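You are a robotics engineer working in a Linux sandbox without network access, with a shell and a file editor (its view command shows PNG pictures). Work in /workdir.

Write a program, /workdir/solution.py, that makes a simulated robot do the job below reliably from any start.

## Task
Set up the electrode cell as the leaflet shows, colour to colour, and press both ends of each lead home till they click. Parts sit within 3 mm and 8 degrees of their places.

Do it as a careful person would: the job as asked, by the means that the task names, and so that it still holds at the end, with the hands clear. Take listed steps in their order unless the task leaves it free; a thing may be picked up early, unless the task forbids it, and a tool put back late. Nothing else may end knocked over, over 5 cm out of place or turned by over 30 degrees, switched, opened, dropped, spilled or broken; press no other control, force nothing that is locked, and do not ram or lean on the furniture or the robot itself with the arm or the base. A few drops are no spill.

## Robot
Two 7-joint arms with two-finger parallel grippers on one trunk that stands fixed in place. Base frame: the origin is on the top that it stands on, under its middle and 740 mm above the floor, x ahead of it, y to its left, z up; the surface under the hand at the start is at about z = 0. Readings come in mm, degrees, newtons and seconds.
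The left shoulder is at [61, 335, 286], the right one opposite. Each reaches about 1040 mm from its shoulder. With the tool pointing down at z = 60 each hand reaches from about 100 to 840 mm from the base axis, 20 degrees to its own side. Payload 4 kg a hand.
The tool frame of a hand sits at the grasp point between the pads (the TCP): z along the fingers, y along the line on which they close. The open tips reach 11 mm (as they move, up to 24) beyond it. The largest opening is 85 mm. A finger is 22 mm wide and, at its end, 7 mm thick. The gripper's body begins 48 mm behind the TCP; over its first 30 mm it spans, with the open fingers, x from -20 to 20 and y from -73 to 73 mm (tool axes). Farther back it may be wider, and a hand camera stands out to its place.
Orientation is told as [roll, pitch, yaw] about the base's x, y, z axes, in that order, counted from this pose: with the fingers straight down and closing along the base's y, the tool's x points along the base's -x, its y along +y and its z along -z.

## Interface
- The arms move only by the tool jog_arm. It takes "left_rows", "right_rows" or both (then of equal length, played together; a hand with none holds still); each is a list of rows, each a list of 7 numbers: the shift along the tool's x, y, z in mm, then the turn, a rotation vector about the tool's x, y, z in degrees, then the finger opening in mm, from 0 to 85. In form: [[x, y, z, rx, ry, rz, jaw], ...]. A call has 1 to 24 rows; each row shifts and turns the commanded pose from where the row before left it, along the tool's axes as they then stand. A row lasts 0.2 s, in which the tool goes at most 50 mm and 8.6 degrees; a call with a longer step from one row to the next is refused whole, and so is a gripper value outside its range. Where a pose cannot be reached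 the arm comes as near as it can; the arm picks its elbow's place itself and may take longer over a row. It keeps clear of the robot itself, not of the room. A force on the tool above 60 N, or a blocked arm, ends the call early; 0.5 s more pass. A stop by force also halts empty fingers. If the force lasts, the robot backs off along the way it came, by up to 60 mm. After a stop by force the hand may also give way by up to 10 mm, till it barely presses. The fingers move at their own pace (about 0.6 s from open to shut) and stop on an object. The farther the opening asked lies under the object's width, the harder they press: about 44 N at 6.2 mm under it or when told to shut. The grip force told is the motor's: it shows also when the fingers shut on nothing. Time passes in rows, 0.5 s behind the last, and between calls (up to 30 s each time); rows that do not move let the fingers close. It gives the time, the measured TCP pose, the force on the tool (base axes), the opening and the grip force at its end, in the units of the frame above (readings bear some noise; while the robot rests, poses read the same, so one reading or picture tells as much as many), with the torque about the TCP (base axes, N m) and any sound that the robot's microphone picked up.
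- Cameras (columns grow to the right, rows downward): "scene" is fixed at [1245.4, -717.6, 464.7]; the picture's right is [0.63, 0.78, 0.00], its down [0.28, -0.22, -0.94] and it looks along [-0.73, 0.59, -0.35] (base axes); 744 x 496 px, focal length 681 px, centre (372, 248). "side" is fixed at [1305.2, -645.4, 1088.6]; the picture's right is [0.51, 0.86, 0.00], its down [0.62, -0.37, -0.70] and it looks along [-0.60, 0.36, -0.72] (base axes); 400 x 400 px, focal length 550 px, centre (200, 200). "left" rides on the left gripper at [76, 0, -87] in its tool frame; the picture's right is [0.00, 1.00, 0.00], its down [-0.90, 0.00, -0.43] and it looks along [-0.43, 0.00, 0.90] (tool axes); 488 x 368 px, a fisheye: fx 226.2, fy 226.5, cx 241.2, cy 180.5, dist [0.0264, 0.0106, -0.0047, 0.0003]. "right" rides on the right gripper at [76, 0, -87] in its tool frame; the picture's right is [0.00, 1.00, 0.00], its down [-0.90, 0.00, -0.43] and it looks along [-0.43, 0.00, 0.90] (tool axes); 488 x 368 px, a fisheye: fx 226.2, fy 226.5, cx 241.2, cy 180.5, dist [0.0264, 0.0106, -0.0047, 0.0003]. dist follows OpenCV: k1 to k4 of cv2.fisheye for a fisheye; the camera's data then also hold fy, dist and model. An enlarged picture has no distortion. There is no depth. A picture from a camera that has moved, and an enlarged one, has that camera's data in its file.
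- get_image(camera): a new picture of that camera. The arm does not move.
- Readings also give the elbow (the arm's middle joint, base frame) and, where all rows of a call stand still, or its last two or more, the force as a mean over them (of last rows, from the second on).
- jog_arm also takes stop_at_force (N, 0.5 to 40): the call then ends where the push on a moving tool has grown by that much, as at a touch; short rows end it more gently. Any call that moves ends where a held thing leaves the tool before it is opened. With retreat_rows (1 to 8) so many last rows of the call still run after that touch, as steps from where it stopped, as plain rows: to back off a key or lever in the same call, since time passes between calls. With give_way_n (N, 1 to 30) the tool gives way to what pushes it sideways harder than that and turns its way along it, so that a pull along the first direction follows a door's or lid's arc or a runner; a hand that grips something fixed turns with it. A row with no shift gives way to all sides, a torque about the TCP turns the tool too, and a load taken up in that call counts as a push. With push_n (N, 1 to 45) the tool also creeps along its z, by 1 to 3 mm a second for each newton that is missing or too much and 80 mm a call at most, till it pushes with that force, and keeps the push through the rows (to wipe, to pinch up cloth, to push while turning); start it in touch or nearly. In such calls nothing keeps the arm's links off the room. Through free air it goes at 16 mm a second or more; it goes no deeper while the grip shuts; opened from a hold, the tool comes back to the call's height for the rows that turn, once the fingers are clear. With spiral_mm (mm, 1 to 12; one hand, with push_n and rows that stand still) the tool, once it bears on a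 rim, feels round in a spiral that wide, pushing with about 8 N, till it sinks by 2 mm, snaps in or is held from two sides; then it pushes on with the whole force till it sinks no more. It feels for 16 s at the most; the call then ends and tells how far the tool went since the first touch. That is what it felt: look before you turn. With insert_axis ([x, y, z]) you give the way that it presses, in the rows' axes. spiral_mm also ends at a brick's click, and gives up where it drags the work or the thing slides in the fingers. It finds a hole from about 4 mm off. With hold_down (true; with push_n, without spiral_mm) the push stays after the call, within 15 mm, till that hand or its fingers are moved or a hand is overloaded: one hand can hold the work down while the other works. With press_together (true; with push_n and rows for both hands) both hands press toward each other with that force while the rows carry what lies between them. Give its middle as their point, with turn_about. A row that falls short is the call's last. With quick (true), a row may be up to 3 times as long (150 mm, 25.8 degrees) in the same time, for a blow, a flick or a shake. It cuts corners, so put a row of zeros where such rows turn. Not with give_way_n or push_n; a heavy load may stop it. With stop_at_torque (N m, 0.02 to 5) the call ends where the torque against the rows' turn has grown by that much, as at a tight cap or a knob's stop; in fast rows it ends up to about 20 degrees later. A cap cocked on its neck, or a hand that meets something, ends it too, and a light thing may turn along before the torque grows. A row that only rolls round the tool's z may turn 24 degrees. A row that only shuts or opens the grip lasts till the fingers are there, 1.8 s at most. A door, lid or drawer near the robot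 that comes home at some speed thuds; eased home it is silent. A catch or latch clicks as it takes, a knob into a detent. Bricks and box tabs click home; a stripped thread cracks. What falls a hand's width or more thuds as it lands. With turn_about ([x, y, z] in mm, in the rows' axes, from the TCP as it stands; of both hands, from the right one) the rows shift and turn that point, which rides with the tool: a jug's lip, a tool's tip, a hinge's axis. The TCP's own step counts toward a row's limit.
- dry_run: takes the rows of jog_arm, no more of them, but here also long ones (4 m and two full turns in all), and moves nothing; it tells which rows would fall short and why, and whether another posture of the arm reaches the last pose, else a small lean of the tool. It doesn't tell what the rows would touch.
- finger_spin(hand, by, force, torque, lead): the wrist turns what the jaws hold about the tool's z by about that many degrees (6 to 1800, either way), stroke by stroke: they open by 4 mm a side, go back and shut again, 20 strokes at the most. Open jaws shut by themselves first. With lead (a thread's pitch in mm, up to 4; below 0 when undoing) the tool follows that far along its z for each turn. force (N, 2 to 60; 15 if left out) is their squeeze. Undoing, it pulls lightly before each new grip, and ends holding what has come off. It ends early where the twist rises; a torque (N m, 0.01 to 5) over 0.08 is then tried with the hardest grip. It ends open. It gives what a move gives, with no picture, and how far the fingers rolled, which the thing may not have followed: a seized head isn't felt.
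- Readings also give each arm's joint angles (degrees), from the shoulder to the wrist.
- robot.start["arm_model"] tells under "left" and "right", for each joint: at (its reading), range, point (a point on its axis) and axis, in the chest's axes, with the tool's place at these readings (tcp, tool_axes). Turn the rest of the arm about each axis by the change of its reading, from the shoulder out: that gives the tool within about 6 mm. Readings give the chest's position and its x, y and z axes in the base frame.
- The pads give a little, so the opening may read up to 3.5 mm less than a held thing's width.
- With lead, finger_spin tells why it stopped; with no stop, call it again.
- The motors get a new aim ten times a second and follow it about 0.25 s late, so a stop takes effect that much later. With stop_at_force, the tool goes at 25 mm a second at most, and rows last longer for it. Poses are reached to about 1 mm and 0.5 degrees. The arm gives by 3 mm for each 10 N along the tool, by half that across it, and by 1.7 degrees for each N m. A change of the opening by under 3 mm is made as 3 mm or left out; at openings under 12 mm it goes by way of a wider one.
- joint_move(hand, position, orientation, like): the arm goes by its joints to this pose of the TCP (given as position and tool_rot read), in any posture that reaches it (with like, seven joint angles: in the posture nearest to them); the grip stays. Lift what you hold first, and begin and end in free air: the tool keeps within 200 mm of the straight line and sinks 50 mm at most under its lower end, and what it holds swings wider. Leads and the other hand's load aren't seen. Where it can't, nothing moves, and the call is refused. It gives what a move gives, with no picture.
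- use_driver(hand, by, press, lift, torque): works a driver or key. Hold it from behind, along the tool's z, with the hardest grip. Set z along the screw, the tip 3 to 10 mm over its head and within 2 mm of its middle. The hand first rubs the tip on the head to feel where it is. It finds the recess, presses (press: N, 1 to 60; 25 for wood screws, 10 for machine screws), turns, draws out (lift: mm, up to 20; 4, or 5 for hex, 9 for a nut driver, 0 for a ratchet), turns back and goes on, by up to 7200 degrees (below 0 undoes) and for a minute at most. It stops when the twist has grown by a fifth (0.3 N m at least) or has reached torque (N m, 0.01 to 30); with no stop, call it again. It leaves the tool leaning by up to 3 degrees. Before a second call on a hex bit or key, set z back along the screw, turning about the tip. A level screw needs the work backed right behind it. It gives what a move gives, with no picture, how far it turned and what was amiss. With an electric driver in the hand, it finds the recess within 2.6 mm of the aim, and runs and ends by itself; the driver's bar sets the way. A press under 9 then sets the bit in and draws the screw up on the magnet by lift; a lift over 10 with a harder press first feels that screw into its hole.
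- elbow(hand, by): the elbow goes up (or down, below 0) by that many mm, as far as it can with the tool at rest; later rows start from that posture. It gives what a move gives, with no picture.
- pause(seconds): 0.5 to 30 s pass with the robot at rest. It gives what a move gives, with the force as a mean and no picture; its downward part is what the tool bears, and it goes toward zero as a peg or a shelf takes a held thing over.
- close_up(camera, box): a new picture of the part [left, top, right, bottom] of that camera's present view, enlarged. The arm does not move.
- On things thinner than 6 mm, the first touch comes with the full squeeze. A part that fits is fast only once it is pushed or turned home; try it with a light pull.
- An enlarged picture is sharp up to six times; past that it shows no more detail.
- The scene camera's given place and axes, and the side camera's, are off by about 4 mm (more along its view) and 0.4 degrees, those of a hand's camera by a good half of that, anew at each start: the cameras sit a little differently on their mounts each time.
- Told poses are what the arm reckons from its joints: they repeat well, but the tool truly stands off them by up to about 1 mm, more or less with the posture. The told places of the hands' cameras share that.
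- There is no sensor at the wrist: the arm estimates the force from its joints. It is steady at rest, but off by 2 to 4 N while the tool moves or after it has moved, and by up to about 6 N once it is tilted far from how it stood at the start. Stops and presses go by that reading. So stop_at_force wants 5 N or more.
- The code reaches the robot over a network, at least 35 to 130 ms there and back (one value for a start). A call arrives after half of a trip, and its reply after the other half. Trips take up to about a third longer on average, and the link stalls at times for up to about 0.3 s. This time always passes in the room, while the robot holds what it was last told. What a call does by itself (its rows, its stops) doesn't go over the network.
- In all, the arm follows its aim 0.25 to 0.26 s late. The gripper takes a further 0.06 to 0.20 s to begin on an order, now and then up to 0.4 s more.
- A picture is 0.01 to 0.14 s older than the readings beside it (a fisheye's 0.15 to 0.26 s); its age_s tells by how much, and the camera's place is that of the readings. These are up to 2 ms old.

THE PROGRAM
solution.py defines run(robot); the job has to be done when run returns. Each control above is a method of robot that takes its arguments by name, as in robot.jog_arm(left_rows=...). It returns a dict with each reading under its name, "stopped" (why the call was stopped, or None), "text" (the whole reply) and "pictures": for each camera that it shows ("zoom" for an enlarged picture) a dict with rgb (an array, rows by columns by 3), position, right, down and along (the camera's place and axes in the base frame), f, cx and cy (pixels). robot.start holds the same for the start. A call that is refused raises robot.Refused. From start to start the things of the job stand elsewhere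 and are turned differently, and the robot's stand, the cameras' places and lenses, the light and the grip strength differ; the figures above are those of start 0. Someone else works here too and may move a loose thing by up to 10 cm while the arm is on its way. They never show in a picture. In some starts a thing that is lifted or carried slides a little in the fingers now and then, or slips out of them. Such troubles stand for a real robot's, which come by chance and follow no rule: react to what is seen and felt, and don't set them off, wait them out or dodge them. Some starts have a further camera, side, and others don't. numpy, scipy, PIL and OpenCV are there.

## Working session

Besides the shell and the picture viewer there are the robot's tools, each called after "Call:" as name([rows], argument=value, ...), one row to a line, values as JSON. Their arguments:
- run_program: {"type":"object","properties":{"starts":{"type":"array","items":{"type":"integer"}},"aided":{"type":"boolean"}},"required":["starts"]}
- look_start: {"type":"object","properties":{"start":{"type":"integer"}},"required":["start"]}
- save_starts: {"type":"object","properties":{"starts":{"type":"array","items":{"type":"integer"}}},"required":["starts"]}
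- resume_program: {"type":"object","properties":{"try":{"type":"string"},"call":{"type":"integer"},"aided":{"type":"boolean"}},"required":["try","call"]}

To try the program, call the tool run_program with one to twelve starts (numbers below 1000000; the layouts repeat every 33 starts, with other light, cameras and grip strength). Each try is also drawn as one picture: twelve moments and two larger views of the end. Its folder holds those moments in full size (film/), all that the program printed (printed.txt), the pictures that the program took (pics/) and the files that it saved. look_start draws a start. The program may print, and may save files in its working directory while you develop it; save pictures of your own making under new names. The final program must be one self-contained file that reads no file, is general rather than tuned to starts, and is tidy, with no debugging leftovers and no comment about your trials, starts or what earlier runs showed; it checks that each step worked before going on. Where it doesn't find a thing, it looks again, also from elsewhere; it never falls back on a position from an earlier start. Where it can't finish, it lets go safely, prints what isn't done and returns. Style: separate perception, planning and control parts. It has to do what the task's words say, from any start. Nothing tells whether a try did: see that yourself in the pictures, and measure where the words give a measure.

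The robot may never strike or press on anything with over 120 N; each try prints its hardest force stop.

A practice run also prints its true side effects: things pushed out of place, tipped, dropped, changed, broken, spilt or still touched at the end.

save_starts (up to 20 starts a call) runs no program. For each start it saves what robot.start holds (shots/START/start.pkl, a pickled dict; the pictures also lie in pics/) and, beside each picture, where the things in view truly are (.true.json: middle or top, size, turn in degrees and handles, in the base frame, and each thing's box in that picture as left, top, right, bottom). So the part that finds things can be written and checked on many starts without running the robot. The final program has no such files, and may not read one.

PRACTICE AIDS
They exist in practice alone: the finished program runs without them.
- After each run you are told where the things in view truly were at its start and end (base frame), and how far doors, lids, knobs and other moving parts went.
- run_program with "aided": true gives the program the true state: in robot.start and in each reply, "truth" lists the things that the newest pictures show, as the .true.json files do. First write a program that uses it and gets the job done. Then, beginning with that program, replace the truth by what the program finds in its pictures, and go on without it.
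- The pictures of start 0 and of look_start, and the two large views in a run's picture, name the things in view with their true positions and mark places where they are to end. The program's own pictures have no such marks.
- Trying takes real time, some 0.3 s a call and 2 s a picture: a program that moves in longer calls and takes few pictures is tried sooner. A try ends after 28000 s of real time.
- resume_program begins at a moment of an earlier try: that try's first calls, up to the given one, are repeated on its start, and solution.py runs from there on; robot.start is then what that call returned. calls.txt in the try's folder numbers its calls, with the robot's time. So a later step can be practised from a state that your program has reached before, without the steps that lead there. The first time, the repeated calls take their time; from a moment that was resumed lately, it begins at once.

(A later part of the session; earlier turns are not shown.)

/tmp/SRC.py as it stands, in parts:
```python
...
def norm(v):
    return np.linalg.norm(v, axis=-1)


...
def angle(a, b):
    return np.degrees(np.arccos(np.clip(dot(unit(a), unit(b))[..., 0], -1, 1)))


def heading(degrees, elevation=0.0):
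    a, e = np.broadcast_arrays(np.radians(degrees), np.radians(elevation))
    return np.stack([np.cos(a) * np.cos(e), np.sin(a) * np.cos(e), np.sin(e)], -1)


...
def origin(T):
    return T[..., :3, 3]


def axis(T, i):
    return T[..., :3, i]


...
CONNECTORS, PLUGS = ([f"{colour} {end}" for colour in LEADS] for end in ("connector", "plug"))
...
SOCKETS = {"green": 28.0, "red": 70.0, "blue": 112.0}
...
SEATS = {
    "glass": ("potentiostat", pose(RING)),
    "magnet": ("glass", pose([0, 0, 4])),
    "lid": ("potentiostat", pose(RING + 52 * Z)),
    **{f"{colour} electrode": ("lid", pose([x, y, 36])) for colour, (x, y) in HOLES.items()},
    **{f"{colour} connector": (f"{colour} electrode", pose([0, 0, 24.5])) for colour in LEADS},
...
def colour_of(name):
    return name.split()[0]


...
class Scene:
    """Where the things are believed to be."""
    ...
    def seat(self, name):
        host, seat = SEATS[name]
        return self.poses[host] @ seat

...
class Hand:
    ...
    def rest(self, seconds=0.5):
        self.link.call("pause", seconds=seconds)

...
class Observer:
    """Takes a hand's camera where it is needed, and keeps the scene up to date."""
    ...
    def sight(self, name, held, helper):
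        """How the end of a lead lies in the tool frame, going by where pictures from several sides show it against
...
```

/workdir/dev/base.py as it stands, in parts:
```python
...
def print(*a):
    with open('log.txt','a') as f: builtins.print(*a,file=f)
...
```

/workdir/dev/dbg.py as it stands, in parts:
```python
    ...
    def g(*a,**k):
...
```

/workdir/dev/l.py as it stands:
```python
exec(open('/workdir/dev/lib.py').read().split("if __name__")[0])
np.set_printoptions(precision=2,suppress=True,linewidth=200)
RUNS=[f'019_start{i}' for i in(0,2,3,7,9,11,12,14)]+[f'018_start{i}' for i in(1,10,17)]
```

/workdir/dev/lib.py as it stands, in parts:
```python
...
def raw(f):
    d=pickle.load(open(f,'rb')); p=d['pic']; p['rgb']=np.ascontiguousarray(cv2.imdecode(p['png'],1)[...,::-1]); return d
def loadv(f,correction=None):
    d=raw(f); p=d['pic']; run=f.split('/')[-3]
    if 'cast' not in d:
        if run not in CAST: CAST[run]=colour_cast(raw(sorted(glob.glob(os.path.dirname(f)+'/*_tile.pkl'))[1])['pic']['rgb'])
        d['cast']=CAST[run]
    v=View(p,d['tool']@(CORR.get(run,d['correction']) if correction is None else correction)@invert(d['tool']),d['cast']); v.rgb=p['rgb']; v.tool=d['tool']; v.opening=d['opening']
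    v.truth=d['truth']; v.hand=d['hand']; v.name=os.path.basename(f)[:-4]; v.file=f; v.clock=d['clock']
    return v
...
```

```bash
cd /workdir; cat dev/ed.py; grep -h 'sight moved' runs/032_start*/log.txt | awk '{print}' | grep -vE ' [0-5]deg' | cut -c1-150; grep -n "def grid" -A6 src/a_geometry.py; grep -n "class Obstacles" -A62 src/*.py | cut -d- -f3- | head -90
```

```text
import glob
def _p(f): return glob.glob(f'/workdir/src/{f}_*.py')[0] if len(f)==1 else '/workdir/'+f
def sub(f,a,b,n=1):
    f=_p(f); s=open(f).read(); assert s.count(a)>=1,(f,a); assert n==0 or s.count(a)==n,(f,a,s.count(a)); open(f,'w').write(s.replace(a,b))
def between(f,a,b,new):
    f=_p(f); s=open(f).read(); i=s.index(a); j=s.index(b,i+1) if b else len(s); open(f,'w').write(s[:i]+new+s[j:])
>   sight moved [-0.7  0.6 -0.5] 6deg err [-0.3 -0.4] true tilt 6 believed 6
>   sight moved [-0.9 -0.5 -2.7] 10deg err [-0.6 -0.4] true tilt 7 believed 11
>   sight moved [-0.5 -1.9 -1.8] 6deg err [-0.5 -0.2] true tilt 7 believed 6
>   sight moved [ 8.6 -0.4  8.5] 19deg err [ 1.7 -1.8] true tilt 14 believed 20
>   sight moved [0.2 1.  2. ] 6deg err [-0.3  0.8] true tilt 6 believed 6
>   sight moved [ 4.5 -0.1  0. ] 19deg err [ 1.9 -2.4] true tilt 1 believed 19
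>   sight moved [-4.6 -0.8  0.5] 20deg err [-0.3  0.1] true tilt 20 believed 20
>   sight moved [ 3.9  1.1 -0.1] 18deg err [ 1.5 -2.9] true tilt 1 believed 18
>   sight moved [-2.9 -1.1 -0.5] 20deg err [ 1.  -0.2] true tilt 18 believed 20
>   sight moved [ 3.1  0.9 -0. ] 19deg err [ 1.2 -2.7] true tilt 2 believed 19
>   sight moved [-3.4 -0.7 -0. ] 18deg err [ 0.3 -0.2] true tilt 17 believed 18
53:def grid(*values):
54-    """All combinations of the values, as one flat array for each."""
55-    return [g.ravel() for g in np.meshgrid(*[np.asarray(v, float) for v in values], indexing="ij")]
56-
57-
58-def turn(axis, degrees):
59-    """Rotation matrices about a unit axis."""
src/a_geometry.py:141:class Obstacles:
    """The table top and a list of solids: (pose, half sizes, whether it is a cylinder about z)."""

    def __init__(self, solids, floor=0.0):
        self.solids, self.floor = solids, floor
        self.leash = np.zeros(3), np.inf                  # from where, and how far, a cable lets the hand go

    def distance(self, points, within=130.0):
        flat = points.reshape(-1, 3)
        distance = flat[:, 2] - self.floor
        x, y, z = np.ascontiguousarray(flat.T)
        for T, half, is_round in self.solids:
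            (cx, cy, cz), (ex, ey, ez) = origin(T), abs(T[:3, :3]) @ half + within
            near = np.flatnonzero((abs(x - cx) < ex) & (abs(y - cy) < ey) & (abs(z - cz) < ez))
            local = abs((flat[near] - origin(T)) @ T[:3, :3])
            if is_round:
                a = b = np.hypot(local[:, 0], local[:, 1]) - half[0]
            else:
                a, b = local[:, 0] - half[0], local[:, 1] - half[1]
            c = local[:, 2] - half[2]
            outside = np.maximum(a, 0) ** 2 + np.maximum(c, 0) ** 2 + (0 if is_round else np.maximum(b, 0) ** 2)
            inside = np.minimum(np.maximum(np.maximum(a, b), c), 0)
            distance[near] = np.minimum(distance[near], np.sqrt(outside) + inside)
        return distance.reshape(points.shape[:-1])

    def clearance(self, centres, radii):
        return (self.distance(centres, np.max(radii) + 40) - radii).min(-1)

    def room(self, tools, spheres):
        """How far the hand keeps from everything at these poses."""
        return np.minimum(self.clearance(carry(tools, spheres[0]), spheres[1]), self.leash[1] - norm(origin(tools) - self.leash[0]))

    def hides(self, points, eye):
        """Whether something stands between points and an eye."""
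        rays = points[..., None, :] + np.linspace(0.08, 1, 36)[:, None] ** 2 * (eye - points)[..., None, :]
        return self.distance(rays, 5).min(-1) < 0.3

    def in_sight(self, eyes, target, spare=18.0):
        """Whether nothing stands between the eyes and a target, its near surroundings aside."""
        reach = norm(eyes - target)[..., None, None]
        steps = spare + np.linspace(0, 1, 24)[:, None] ** 1.5 * (reach - spare)
        return self.clearance(target + unit(eyes - target)[..., None, :] * steps, 7.0) > 0


def tip_reach(opening):
    """How far the fingertips lie beyond the TCP: they swing on links as they close."""
    return np.sqrt(57.5 ** 2 - (opening / 2 - 5.7) ** 2) - 33.0


def finger_solids(opening):
    face, tip = opening / 2 + 0.5, tip_reach(opening)
    return [box([-x, x], sorted([side * face, side * (face + y)]), [tip - back, tip - front])
            for side in (-1, 1) for x, y, back, front in ((11, 7, 38, 0), (8, 14, 38, 7), (16, 36, 80, 38))]


# The hand camera in the tool frame; its axes are the picture's right, its down and the view.
CAMERA = pose([76, 0, -87], frame([-0.431, 0, 0.902], Y))
```

```bash
cd /workdir; cat dev/t22.py; grep -n 'sight moved' runs/032_start*/log.txt | grep -E ' (1[0-9]|20)deg' | cut -c1-60;  grep -n -B9 'sight moved.* 19deg err . 1.9' runs/032_start8/log.txt | cut -c1-170; ls runs/032_start8/v | grep sight | tail -40 | tr '\n' ' '
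```

```text
exec(open('/workdir/dev/l.py').read())
# replay sight() with the recorded hand and scene pictures
for f in sorted(f for a in sys.argv[1:] for f in glob.glob(f'/workdir/runs/{a}/v/v*_misaim*.pkl')):
    n=int(os.path.basename(f)[1:5]); g=glob.glob(os.path.dirname(f)+f'/v{n+1:04d}_far*')
    if not g: continue
    d=raw(f); A,B=loadv(f),loadv(g[0]); name=A.name.split('-',1)[1].replace('-',' ')
    first=[x for x in sorted(glob.glob(os.path.dirname(f)+'/v*in_hand-'+name.replace(' ','-')+'*')) if n-12<int(os.path.basename(x)[1:5])<n]
    held=raw(first[0])['held']
    class H: pose=d['tool']; opening=d['opening']; correction=d['correction']; picture=staticmethod(lambda *a:A)
    class C: picture=staticmethod(lambda *a:B)
    class Hp: look=staticmethod(lambda *a,**k:None)
    O=Observer.__new__(Observer); O.hand,O.scene_camera=H,C; S=O.scene=Scene(-1); S.poses=dict(d['poses']); S.seated=set(d['seated'])
    e0=A.eye.copy(),B.eye.copy(); t0=time.time(); r=O.sight(name,held,Hp); P=d['tool']@r; t=d['truth'][name]; h=d['truth'][SEATS[name][0]]
    err=lambda P:origin(P-S.seat(name))[:2]-(np.array(t['centre'])-3.5*heading(t['yaw'])-h['centre'])[:2] if name in CONNECTORS else origin(P-S.seat(name))[[0,2]]-(np.array(t['centre'])-[h['centre'][0]+SOCKETS[colour_of(name)]*np.cos(np.radians(h['yaw'])),0,48])[[0,2]]
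    print(f.split('/')[3][-6:],n,name[:9],f'{time.time()-t0:.1f}s A{norm(A.eye-e0[0]):.1f} B{norm(B.eye-e0[1]):.1f} moved',origin(r-held).round(1),f'{gap(r,held)[1]:.0f} err',err(P).round(1),'prior',err(d['tool']@held).round(1),t['tilt'])
runs/032_start12/log.txt:325:>   sight moved [-0.9 -0.5 -2.7
runs/032_start19/log.txt:464:>   sight moved [ 8.6 -0.4  8.5
runs/032_start8/log.txt:556:>   sight moved [ 4.5 -0.1  0. ]
runs/032_start8/log.txt:566:>   sight moved [-4.6 -0.8  0.5]
runs/032_start8/log.txt:576:>   sight moved [ 3.9  1.1 -0.1]
runs/032_start8/log.txt:587:>   sight moved [-2.9 -1.1 -0.5]
runs/032_start8/log.txt:597:>   sight moved [ 3.1  0.9 -0. ]
runs/032_start8/log.txt:607:>   sight moved [-3.4 -0.7 -0. ]
547-  #514 t789.1 jog_a l10 [515.6, 147.3, 176.1] [0, 45, 137] F [1.4, -1.2, 4.6] o 14.8  
548->      share 0.13
549->      share 0.63
550-  #518 t793.3 jog_a r11 [538.3, -0.6, 277.9] [-47, -12, -168] F [-1.3, 0.5, -0.6] o 85.0  
551->      share 0.71
552-  #521 t797.9 jog_a r14 [435.0, 65.4, 292.7] [-40, -25, 117] F [0.6, 0.8, 0.6] o 85.0  
553->      share 0.34
554->      share 0.45
555->  #523 sight red connector = [16.3 -0.1 16.8]z[0.44, 0.01, -0.9]y-92.6 
556:>   sight moved [ 4.5 -0.1  0. ] 19deg err [ 1.9 -2.4] true tilt 1 believed 19
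v0431_sight-green-connector.pkl v0432_farsight-green-connector.pkl v0435_sight-green-connector.pkl v0438_sight-green-connector.pkl v0516_sight-red-connector.pkl v0517_farsight-red-connector.pkl v0520_sight-red-connector.pkl v0523_sight-red-connector.pkl v0526_sight-red-connector.pkl v0527_farsight-red-connector.pkl v0530_sight-red-connector.pkl v0533_sight-red-connector.pkl v0536_sight-red-connector.pkl v0537_farsight-red-connector.pkl v0540_sight-red-connector.pkl v0543_sight-red-connector.pkl v0546_sight-red-connector.pkl v0547_farsight-red-connector.pkl v0550_sight-red-connector.pkl v0553_sight-red-connector.pkl v0556_sight-red-connector.pkl v0557_farsight-red-connector.pkl v0560_sight-red-connector.pkl v0563_sight-red-connector.pkl v0566_sight-red-connector.pkl v0567_farsight-red-connector.pkl v0570_sight-red-connector.pkl v0573_sight-red-connector.pkl v0576_sight-red-connector.pkl v0577_farsight-red-connector.pkl v0580_sight-red-connector.pkl v0692_sight-red-connector.pkl v0693_farsight-red-connector.pkl v0696_sight-red-connector.pkl v0786_sight-green-plug.pkl v0787_farsight-green-plug.pkl v0845_sight-red-plug.pkl v0846_farsight-red-plug.pkl v0901_sight-blue-plug.pkl v0902_farsight-blue-plug.pkl 
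```

```bash
cd /workdir; cat dev/ov.py; cat dev/l.py | head -40; python3 dev/ov.py 4 1 032_8:v0516,v0517,v0520,v0523,v0526,v0527,v0530,v0533
```

```text
# ov.py cols scale run:tag,tag ... : pictures with the believed models drawn in
exec(open('/workdir/dev/l.py').read())
def overlay(f,draw=True):
    v=loadv(f); d=raw(f); im=v.rgb.copy(); P=dict(d['poses']); nm=v.name.split('-',1)[1].replace('-',' ') if '-' in v.name else ''
    if d.get('held') is not None and draw:
        miss=[n for n in SEATS if n not in P and n not in d['seated']]
        n=nm if nm in miss else miss[0] if miss else None
        if n: show(v,KINDS[n].model,d['tool']@d['held'],im,(255,0,255),60)
    for n,T in P.items():
        if draw and n!='leaflet' and v.shows(carry(T,KINDS[n].model[0][0])).any(): show(v,KINDS[n].model,T,im,(0,255,255),60 if KINDS[n].size<50 else 200)
    return cv2.resize(im,None,fx=480/max(im.shape),fy=480/max(im.shape),interpolation=cv2.INTER_AREA),f.split('start')[1].split('/')[0]+' '+v.name
def files(specs):
    F=[]
    for a in specs:
        r,tags=a.split(':'); r=r.replace('_','_start')
        for t in tags.split(','): F+=sorted(glob.glob(f'/workdir/runs/*{r}/v/v*{t}*.pkl'))
    return F
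if __name__=='__main__':
    R=[overlay(f,not os.environ.get('RAW')) for f in files(sys.argv[3:])]
    tile([r[0] for r in R],int(sys.argv[1]),float(sys.argv[2]),names=[r[1] for r in R])
exec(open('/workdir/dev/lib.py').read().split("if __name__")[0])
np.set_printoptions(precision=2,suppress=True,linewidth=200)
RUNS=[f'019_start{i}' for i in(0,2,3,7,9,11,12,14)]+[f'018_start{i}' for i in(1,10,17)]Traceback (most recent call last):
  File "/workdir/dev/ov.py", line 20, in <module>
    tile([r[0] for r in R],int(sys.argv[1]),float(sys.argv[2]),names=[r[1] for r in R])
    ~~~~^^^^^^^^^^^^^^^^^^^^^^^^^^^^^^^^^^^^^^^^^^^^^^^^^^^^^^^^^^^^^^^^^^^^^^^^^^^^^^^
  File "<string>", line 22, in tile
ValueError: max() iterable argument is empty
```

View /tmp/v.png

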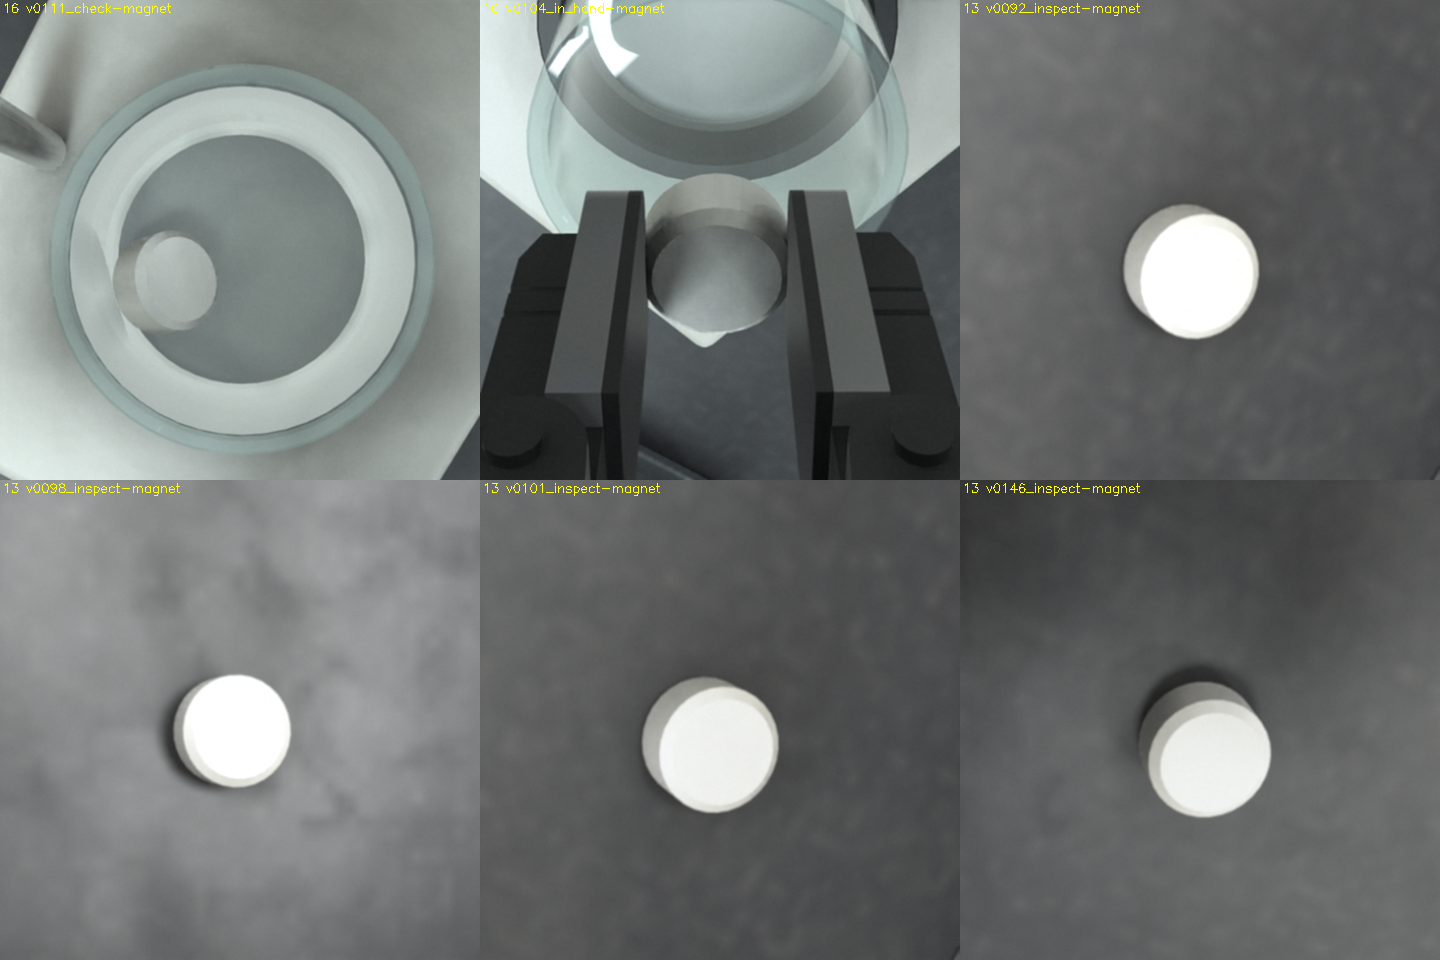

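```bash
cd /workdir; python3 dev/ov.py 4 0.8 032_8:0516,0517,0520,0523,0526,0527,0530,0533
```

```text
(no output)
```

View /tmp/v.png

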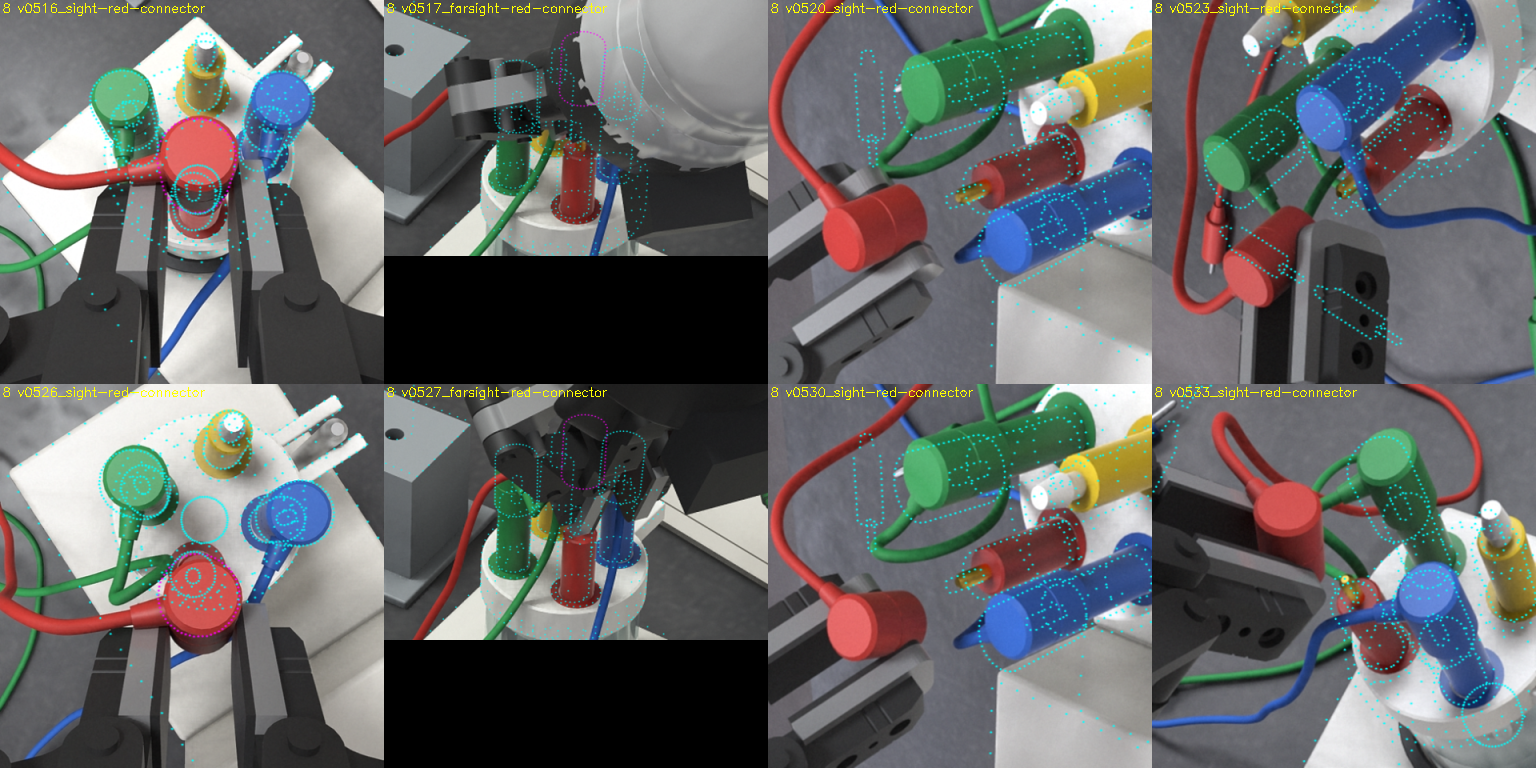

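```bash
cd /workdir; cat > dev/t31.py <<'E'
exec(open('/workdir/dev/l.py').read())
# replay sight() with all recorded pictures
from multiprocessing import Pool
def jobs(pat):
    for run in sorted(glob.glob(f'/workdir/runs/{pat}')):
        F=sorted(glob.glob(run+'/v/v*sight-*')); groups=[]
        for i,f in enumerate(F):
            if i+1<len(F) and '_farsight' in F[i+1]: groups.append([])
            groups[-1].append(f)
        yield from groups
_fit,_bf=fit,best_fit
def one(g):
    d=raw(g[0]); V=[loadv(f) for f in g]; A,B=V[:2]; rest=V[2:]; name=A.name.split('-',1)[1].replace('-',' '); held=d['held']
    class H: pose=d['tool']; opening=d['opening']; correction=d['correction']; picture=staticmethod(lambda *a:A)
    class C: picture=staticmethod(lambda *a:B)
    class Hp: look=staticmethod(lambda *a,**k:rest.pop(0) if rest else None)
    O=Observer.__new__(Observer); O.hand,O.scene_camera=H,C; S=O.scene=Scene(-1); S.poses=dict(d['poses']); S.seated=set(d['seated'])
    rec=[]
    def f(m,v,*a,**k):
        r=_fit(m,v,*a,**k); rec.append((r,len(v))); return r
    def b(m,v,*a,**k):
        globals()['fit']=_fit; r=_bf(m,v,*a,**k); rec.append((r,-1)); return r
    globals().update(fit=f,best_fit=b)
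    r=O.sight(name,held,Hp); globals().update(fit=_fit,best_fit=_bf)
    t=raw(g[-1])['truth'][name]; h=d['truth'][SEATS[name][0]]
    err=lambda P:origin(P-S.seat(name))[:2]-(np.array(t['centre'])-3.5*heading(t['yaw'])-h['centre'])[:2] if name in CONNECTORS else origin(P-S.seat(name))[[0,2]]-(np.array(t['centre'])-[h['centre'][0]+SOCKETS[colour_of(name)]*np.cos(np.radians(h['yaw'])),0,48])[[0,2]]
    s=f"{g[0].split('/')[3][9:]:>2} {os.path.basename(g[0])[1:5]} {name[:9]:9} t{t['tilt']:<3} e{norm(err(d['tool']@r)):.1f}"
    if rec[-1][1]==-1:
        ((T,a),n),((U,c),_)=rec[-2:]; Z_=axis(S.seat(name),2)
        s+=f" n{n} near {a:.2f} t{angle(axis(T,2),Z_):.0f} e{norm(err(T)):.1f} | far {c-a:+.2f} t{angle(axis(U,2),Z_):.0f} e{norm(err(U)):.1f}"
    return s
if __name__=='__main__':
    with Pool(8) as p: print('\n'.join(p.map(one,list(jobs(sys.argv[1])))))
E
nproc; OMP_NUM_THREADS=1 python3 dev/t31.py '032_start*' | grep -v plu
```

```text
2
 0 0272 red conne t1   e0.5 n2 near 0.56 t2 e0.5 | far +0.07 t16 e1.1
 0 0348 green con t2   e0.2 n2 near 0.49 t3 e0.2 | far +0.06 t4 e0.3
 0 0356 green con t1   e0.8 n2 near 0.50 t0 e0.8 | far +0.04 t1 e0.8
 0 0363 green con t2   e0.3 n2 near 0.50 t0 e0.3 | far -0.07 t14 e0.3
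 0 0411 green con t2   e1.0 n2 near 0.59 t2 e1.0 | far +0.06 t2 e1.0
 0 0531 blue conn t4   e0.8 n2 near 0.50 t3 e0.8 | far +0.08 t6 e1.0
10 0270 red conne t5   e1.7 n2 near 0.62 t2 e1.7 | far +0.05 t2 e1.6
10 0571 green con t1   e1.0 n2 near 0.55 t2 e1.0 | far +0.09 t13 e1.4
10 0582 green con t0   e0.7 n2 near 0.58 t5 e0.7 | far +0.09 t10 e0.3
10 0629 green con t6   e0.5 n2 near 0.66 t6 e0.5 | far +0.08 t12 e0.9
12 0299 red conne t7   e0.3 n2 near 0.74 t10 e0.3 | far +0.04 t11 e0.3
12 0306 red conne t3   e0.5 n2 near 0.70 t2 e0.5 | far +0.04 t2 e0.4
12 0389 green con t1   e1.1 n2 near 0.61 t3 e1.1 | far +0.09 t11 e1.0
12 0406 green con t1   e0.4 n2 near 0.60 t1 e0.4 | far +0.06 t3 e0.5
12 0424 green con t4   e1.0 n2 near 0.62 t1 e1.0 | far +0.05 t1 e1.1
12 0483 green con t0   e1.1 n2 near 0.61 t1 e1.1 | far +0.05 t1 e1.1
12 0493 green con t1   e0.2 n2 near 0.62 t1 e0.2 | far +0.05 t1 e0.1
12 0501 green con t0   e1.1 n2 near 0.64 t0 e1.1 | far +0.04 t0 e1.1
12 0577 blue conn t3   e1.6 n2 near 0.68 t3 e1.6 | far +0.05 t3 e1.6
12 0636 green con t1   e0.3
13 0375 green con t1   e0.6 n2 near 0.64 t2 e0.6 | far +0.05 t2 e0.7
13 0435 red conne t3   e0.3 n2 near 0.51 t1 e0.3 | far +0.03 t1 e0.2
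13 0591 blue conn t2   e3.2 n2 near 0.41 t5 e3.2 | far +0.04 t17 e3.2
14 0315 green con t3   e1.1 n2 near 0.65 t4 e1.1 | far +0.04 t4 e1.1
14 0430 red conne t7   e0.5 n2 near 0.51 t6 e0.5 | far +0.09 t8 e0.2
14 0682 blue conn t5   e0.8 n2 near 0.73 t4 e0.8 | far +0.05 t5 e0.7
19 0270 green con t2   e1.4 n2 near 0.64 t1 e1.4 | far +0.04 t1 e1.4
19 0347 red conne t3   e1.2 n2 near 0.42 t1 e1.2 | far +0.08 t2 e1.2
19 0429 blue conn t14  e2.5 n2 near 0.11 t1 e1.5 | far +0.16 t19 e2.5
19 0433 blue conn t18  e1.7 n2 near 0.33 t4 e1.7 | far +0.08 t21 e3.2
19 0557 blue conn t1   e1.0
 2 0281 green con t1   e0.7
 2 0396 red conne t1   e0.8 n3 near 0.40 t1 e0.8 | far +0.03 t1 e0.4
 2 0478 blue conn t1   e1.4 n2 near 0.74 t0 e1.4 | far +0.04 t1 e1.4
 3 0439 blue conn t1   e0.2 n2 near 0.48 t2 e0.2 | far -0.07 t43 e2.8
 3 0572 red conne t5   e0.9 n2 near 0.58 t4 e0.9 | far +0.03 t5 e0.7
 3 0692 green con t1   e0.5 n2 near 0.54 t0 e0.5 | far +0.04 t0 e0.5
33 0272 red conne t4   e2.2 n2 near 0.63 t4 e2.2 | far +0.05 t4 e2.1
33 0328 green con t3   e0.4 n2 near 0.51 t3 e0.4 | far +0.04 t3 e0.4
33 0404 blue conn t7   e1.7 n2 near 0.67 t3 e1.7 | far +0.05 t3 e1.7
 5 0332 blue conn t3   e0.4 n2 near 0.70 t1 e0.4 | far +0.03 t1 e0.5
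 5 0412 red conne t4   e0.7 n2 near 0.44 t2 e0.7 | far +0.07 t4 e1.4
 8 0299 blue conn t6   e0.7 n2 near 0.68 t6 e0.7 | far +0.03 t5 e0.8
 8 0431 green con t2   e0.4 n2 near 0.61 t3 e0.4 | far +0.06 t4 e0.4
 8 0516 red conne t1   e2.9 n2 near 0.40 t1 e0.6 | far +0.19 t17 e2.9
 8 0526 red conne t20  e0.5 n2 near 0.26 t1 e2.5 | far +0.48 t20 e0.5
 8 0536 red conne t1   e2.9 n2 near 0.43 t1 e0.5 | far +0.18 t18 e2.9
 8 0546 red conne t18  e1.1 n2 near 0.46 t4 e4.1 | far +0.16 t20 e1.1
 8 0556 red conne t2   e3.1 n2 near 0.45 t2 e0.7 | far +0.14 t19 e3.1
 8 0566 red conne t17  e0.6 n2 near 0.46 t0 e3.2 | far +0.15 t18 e0.6
 8 0576 red conne t3   e0.7 n2 near 0.49 t3 e0.7 | far +0.03 t1 e2.7
 8 0692 red conne t3   e1.4 n2 near 0.79 t2 e1.4 | far +0.04 t8 e1.5
```

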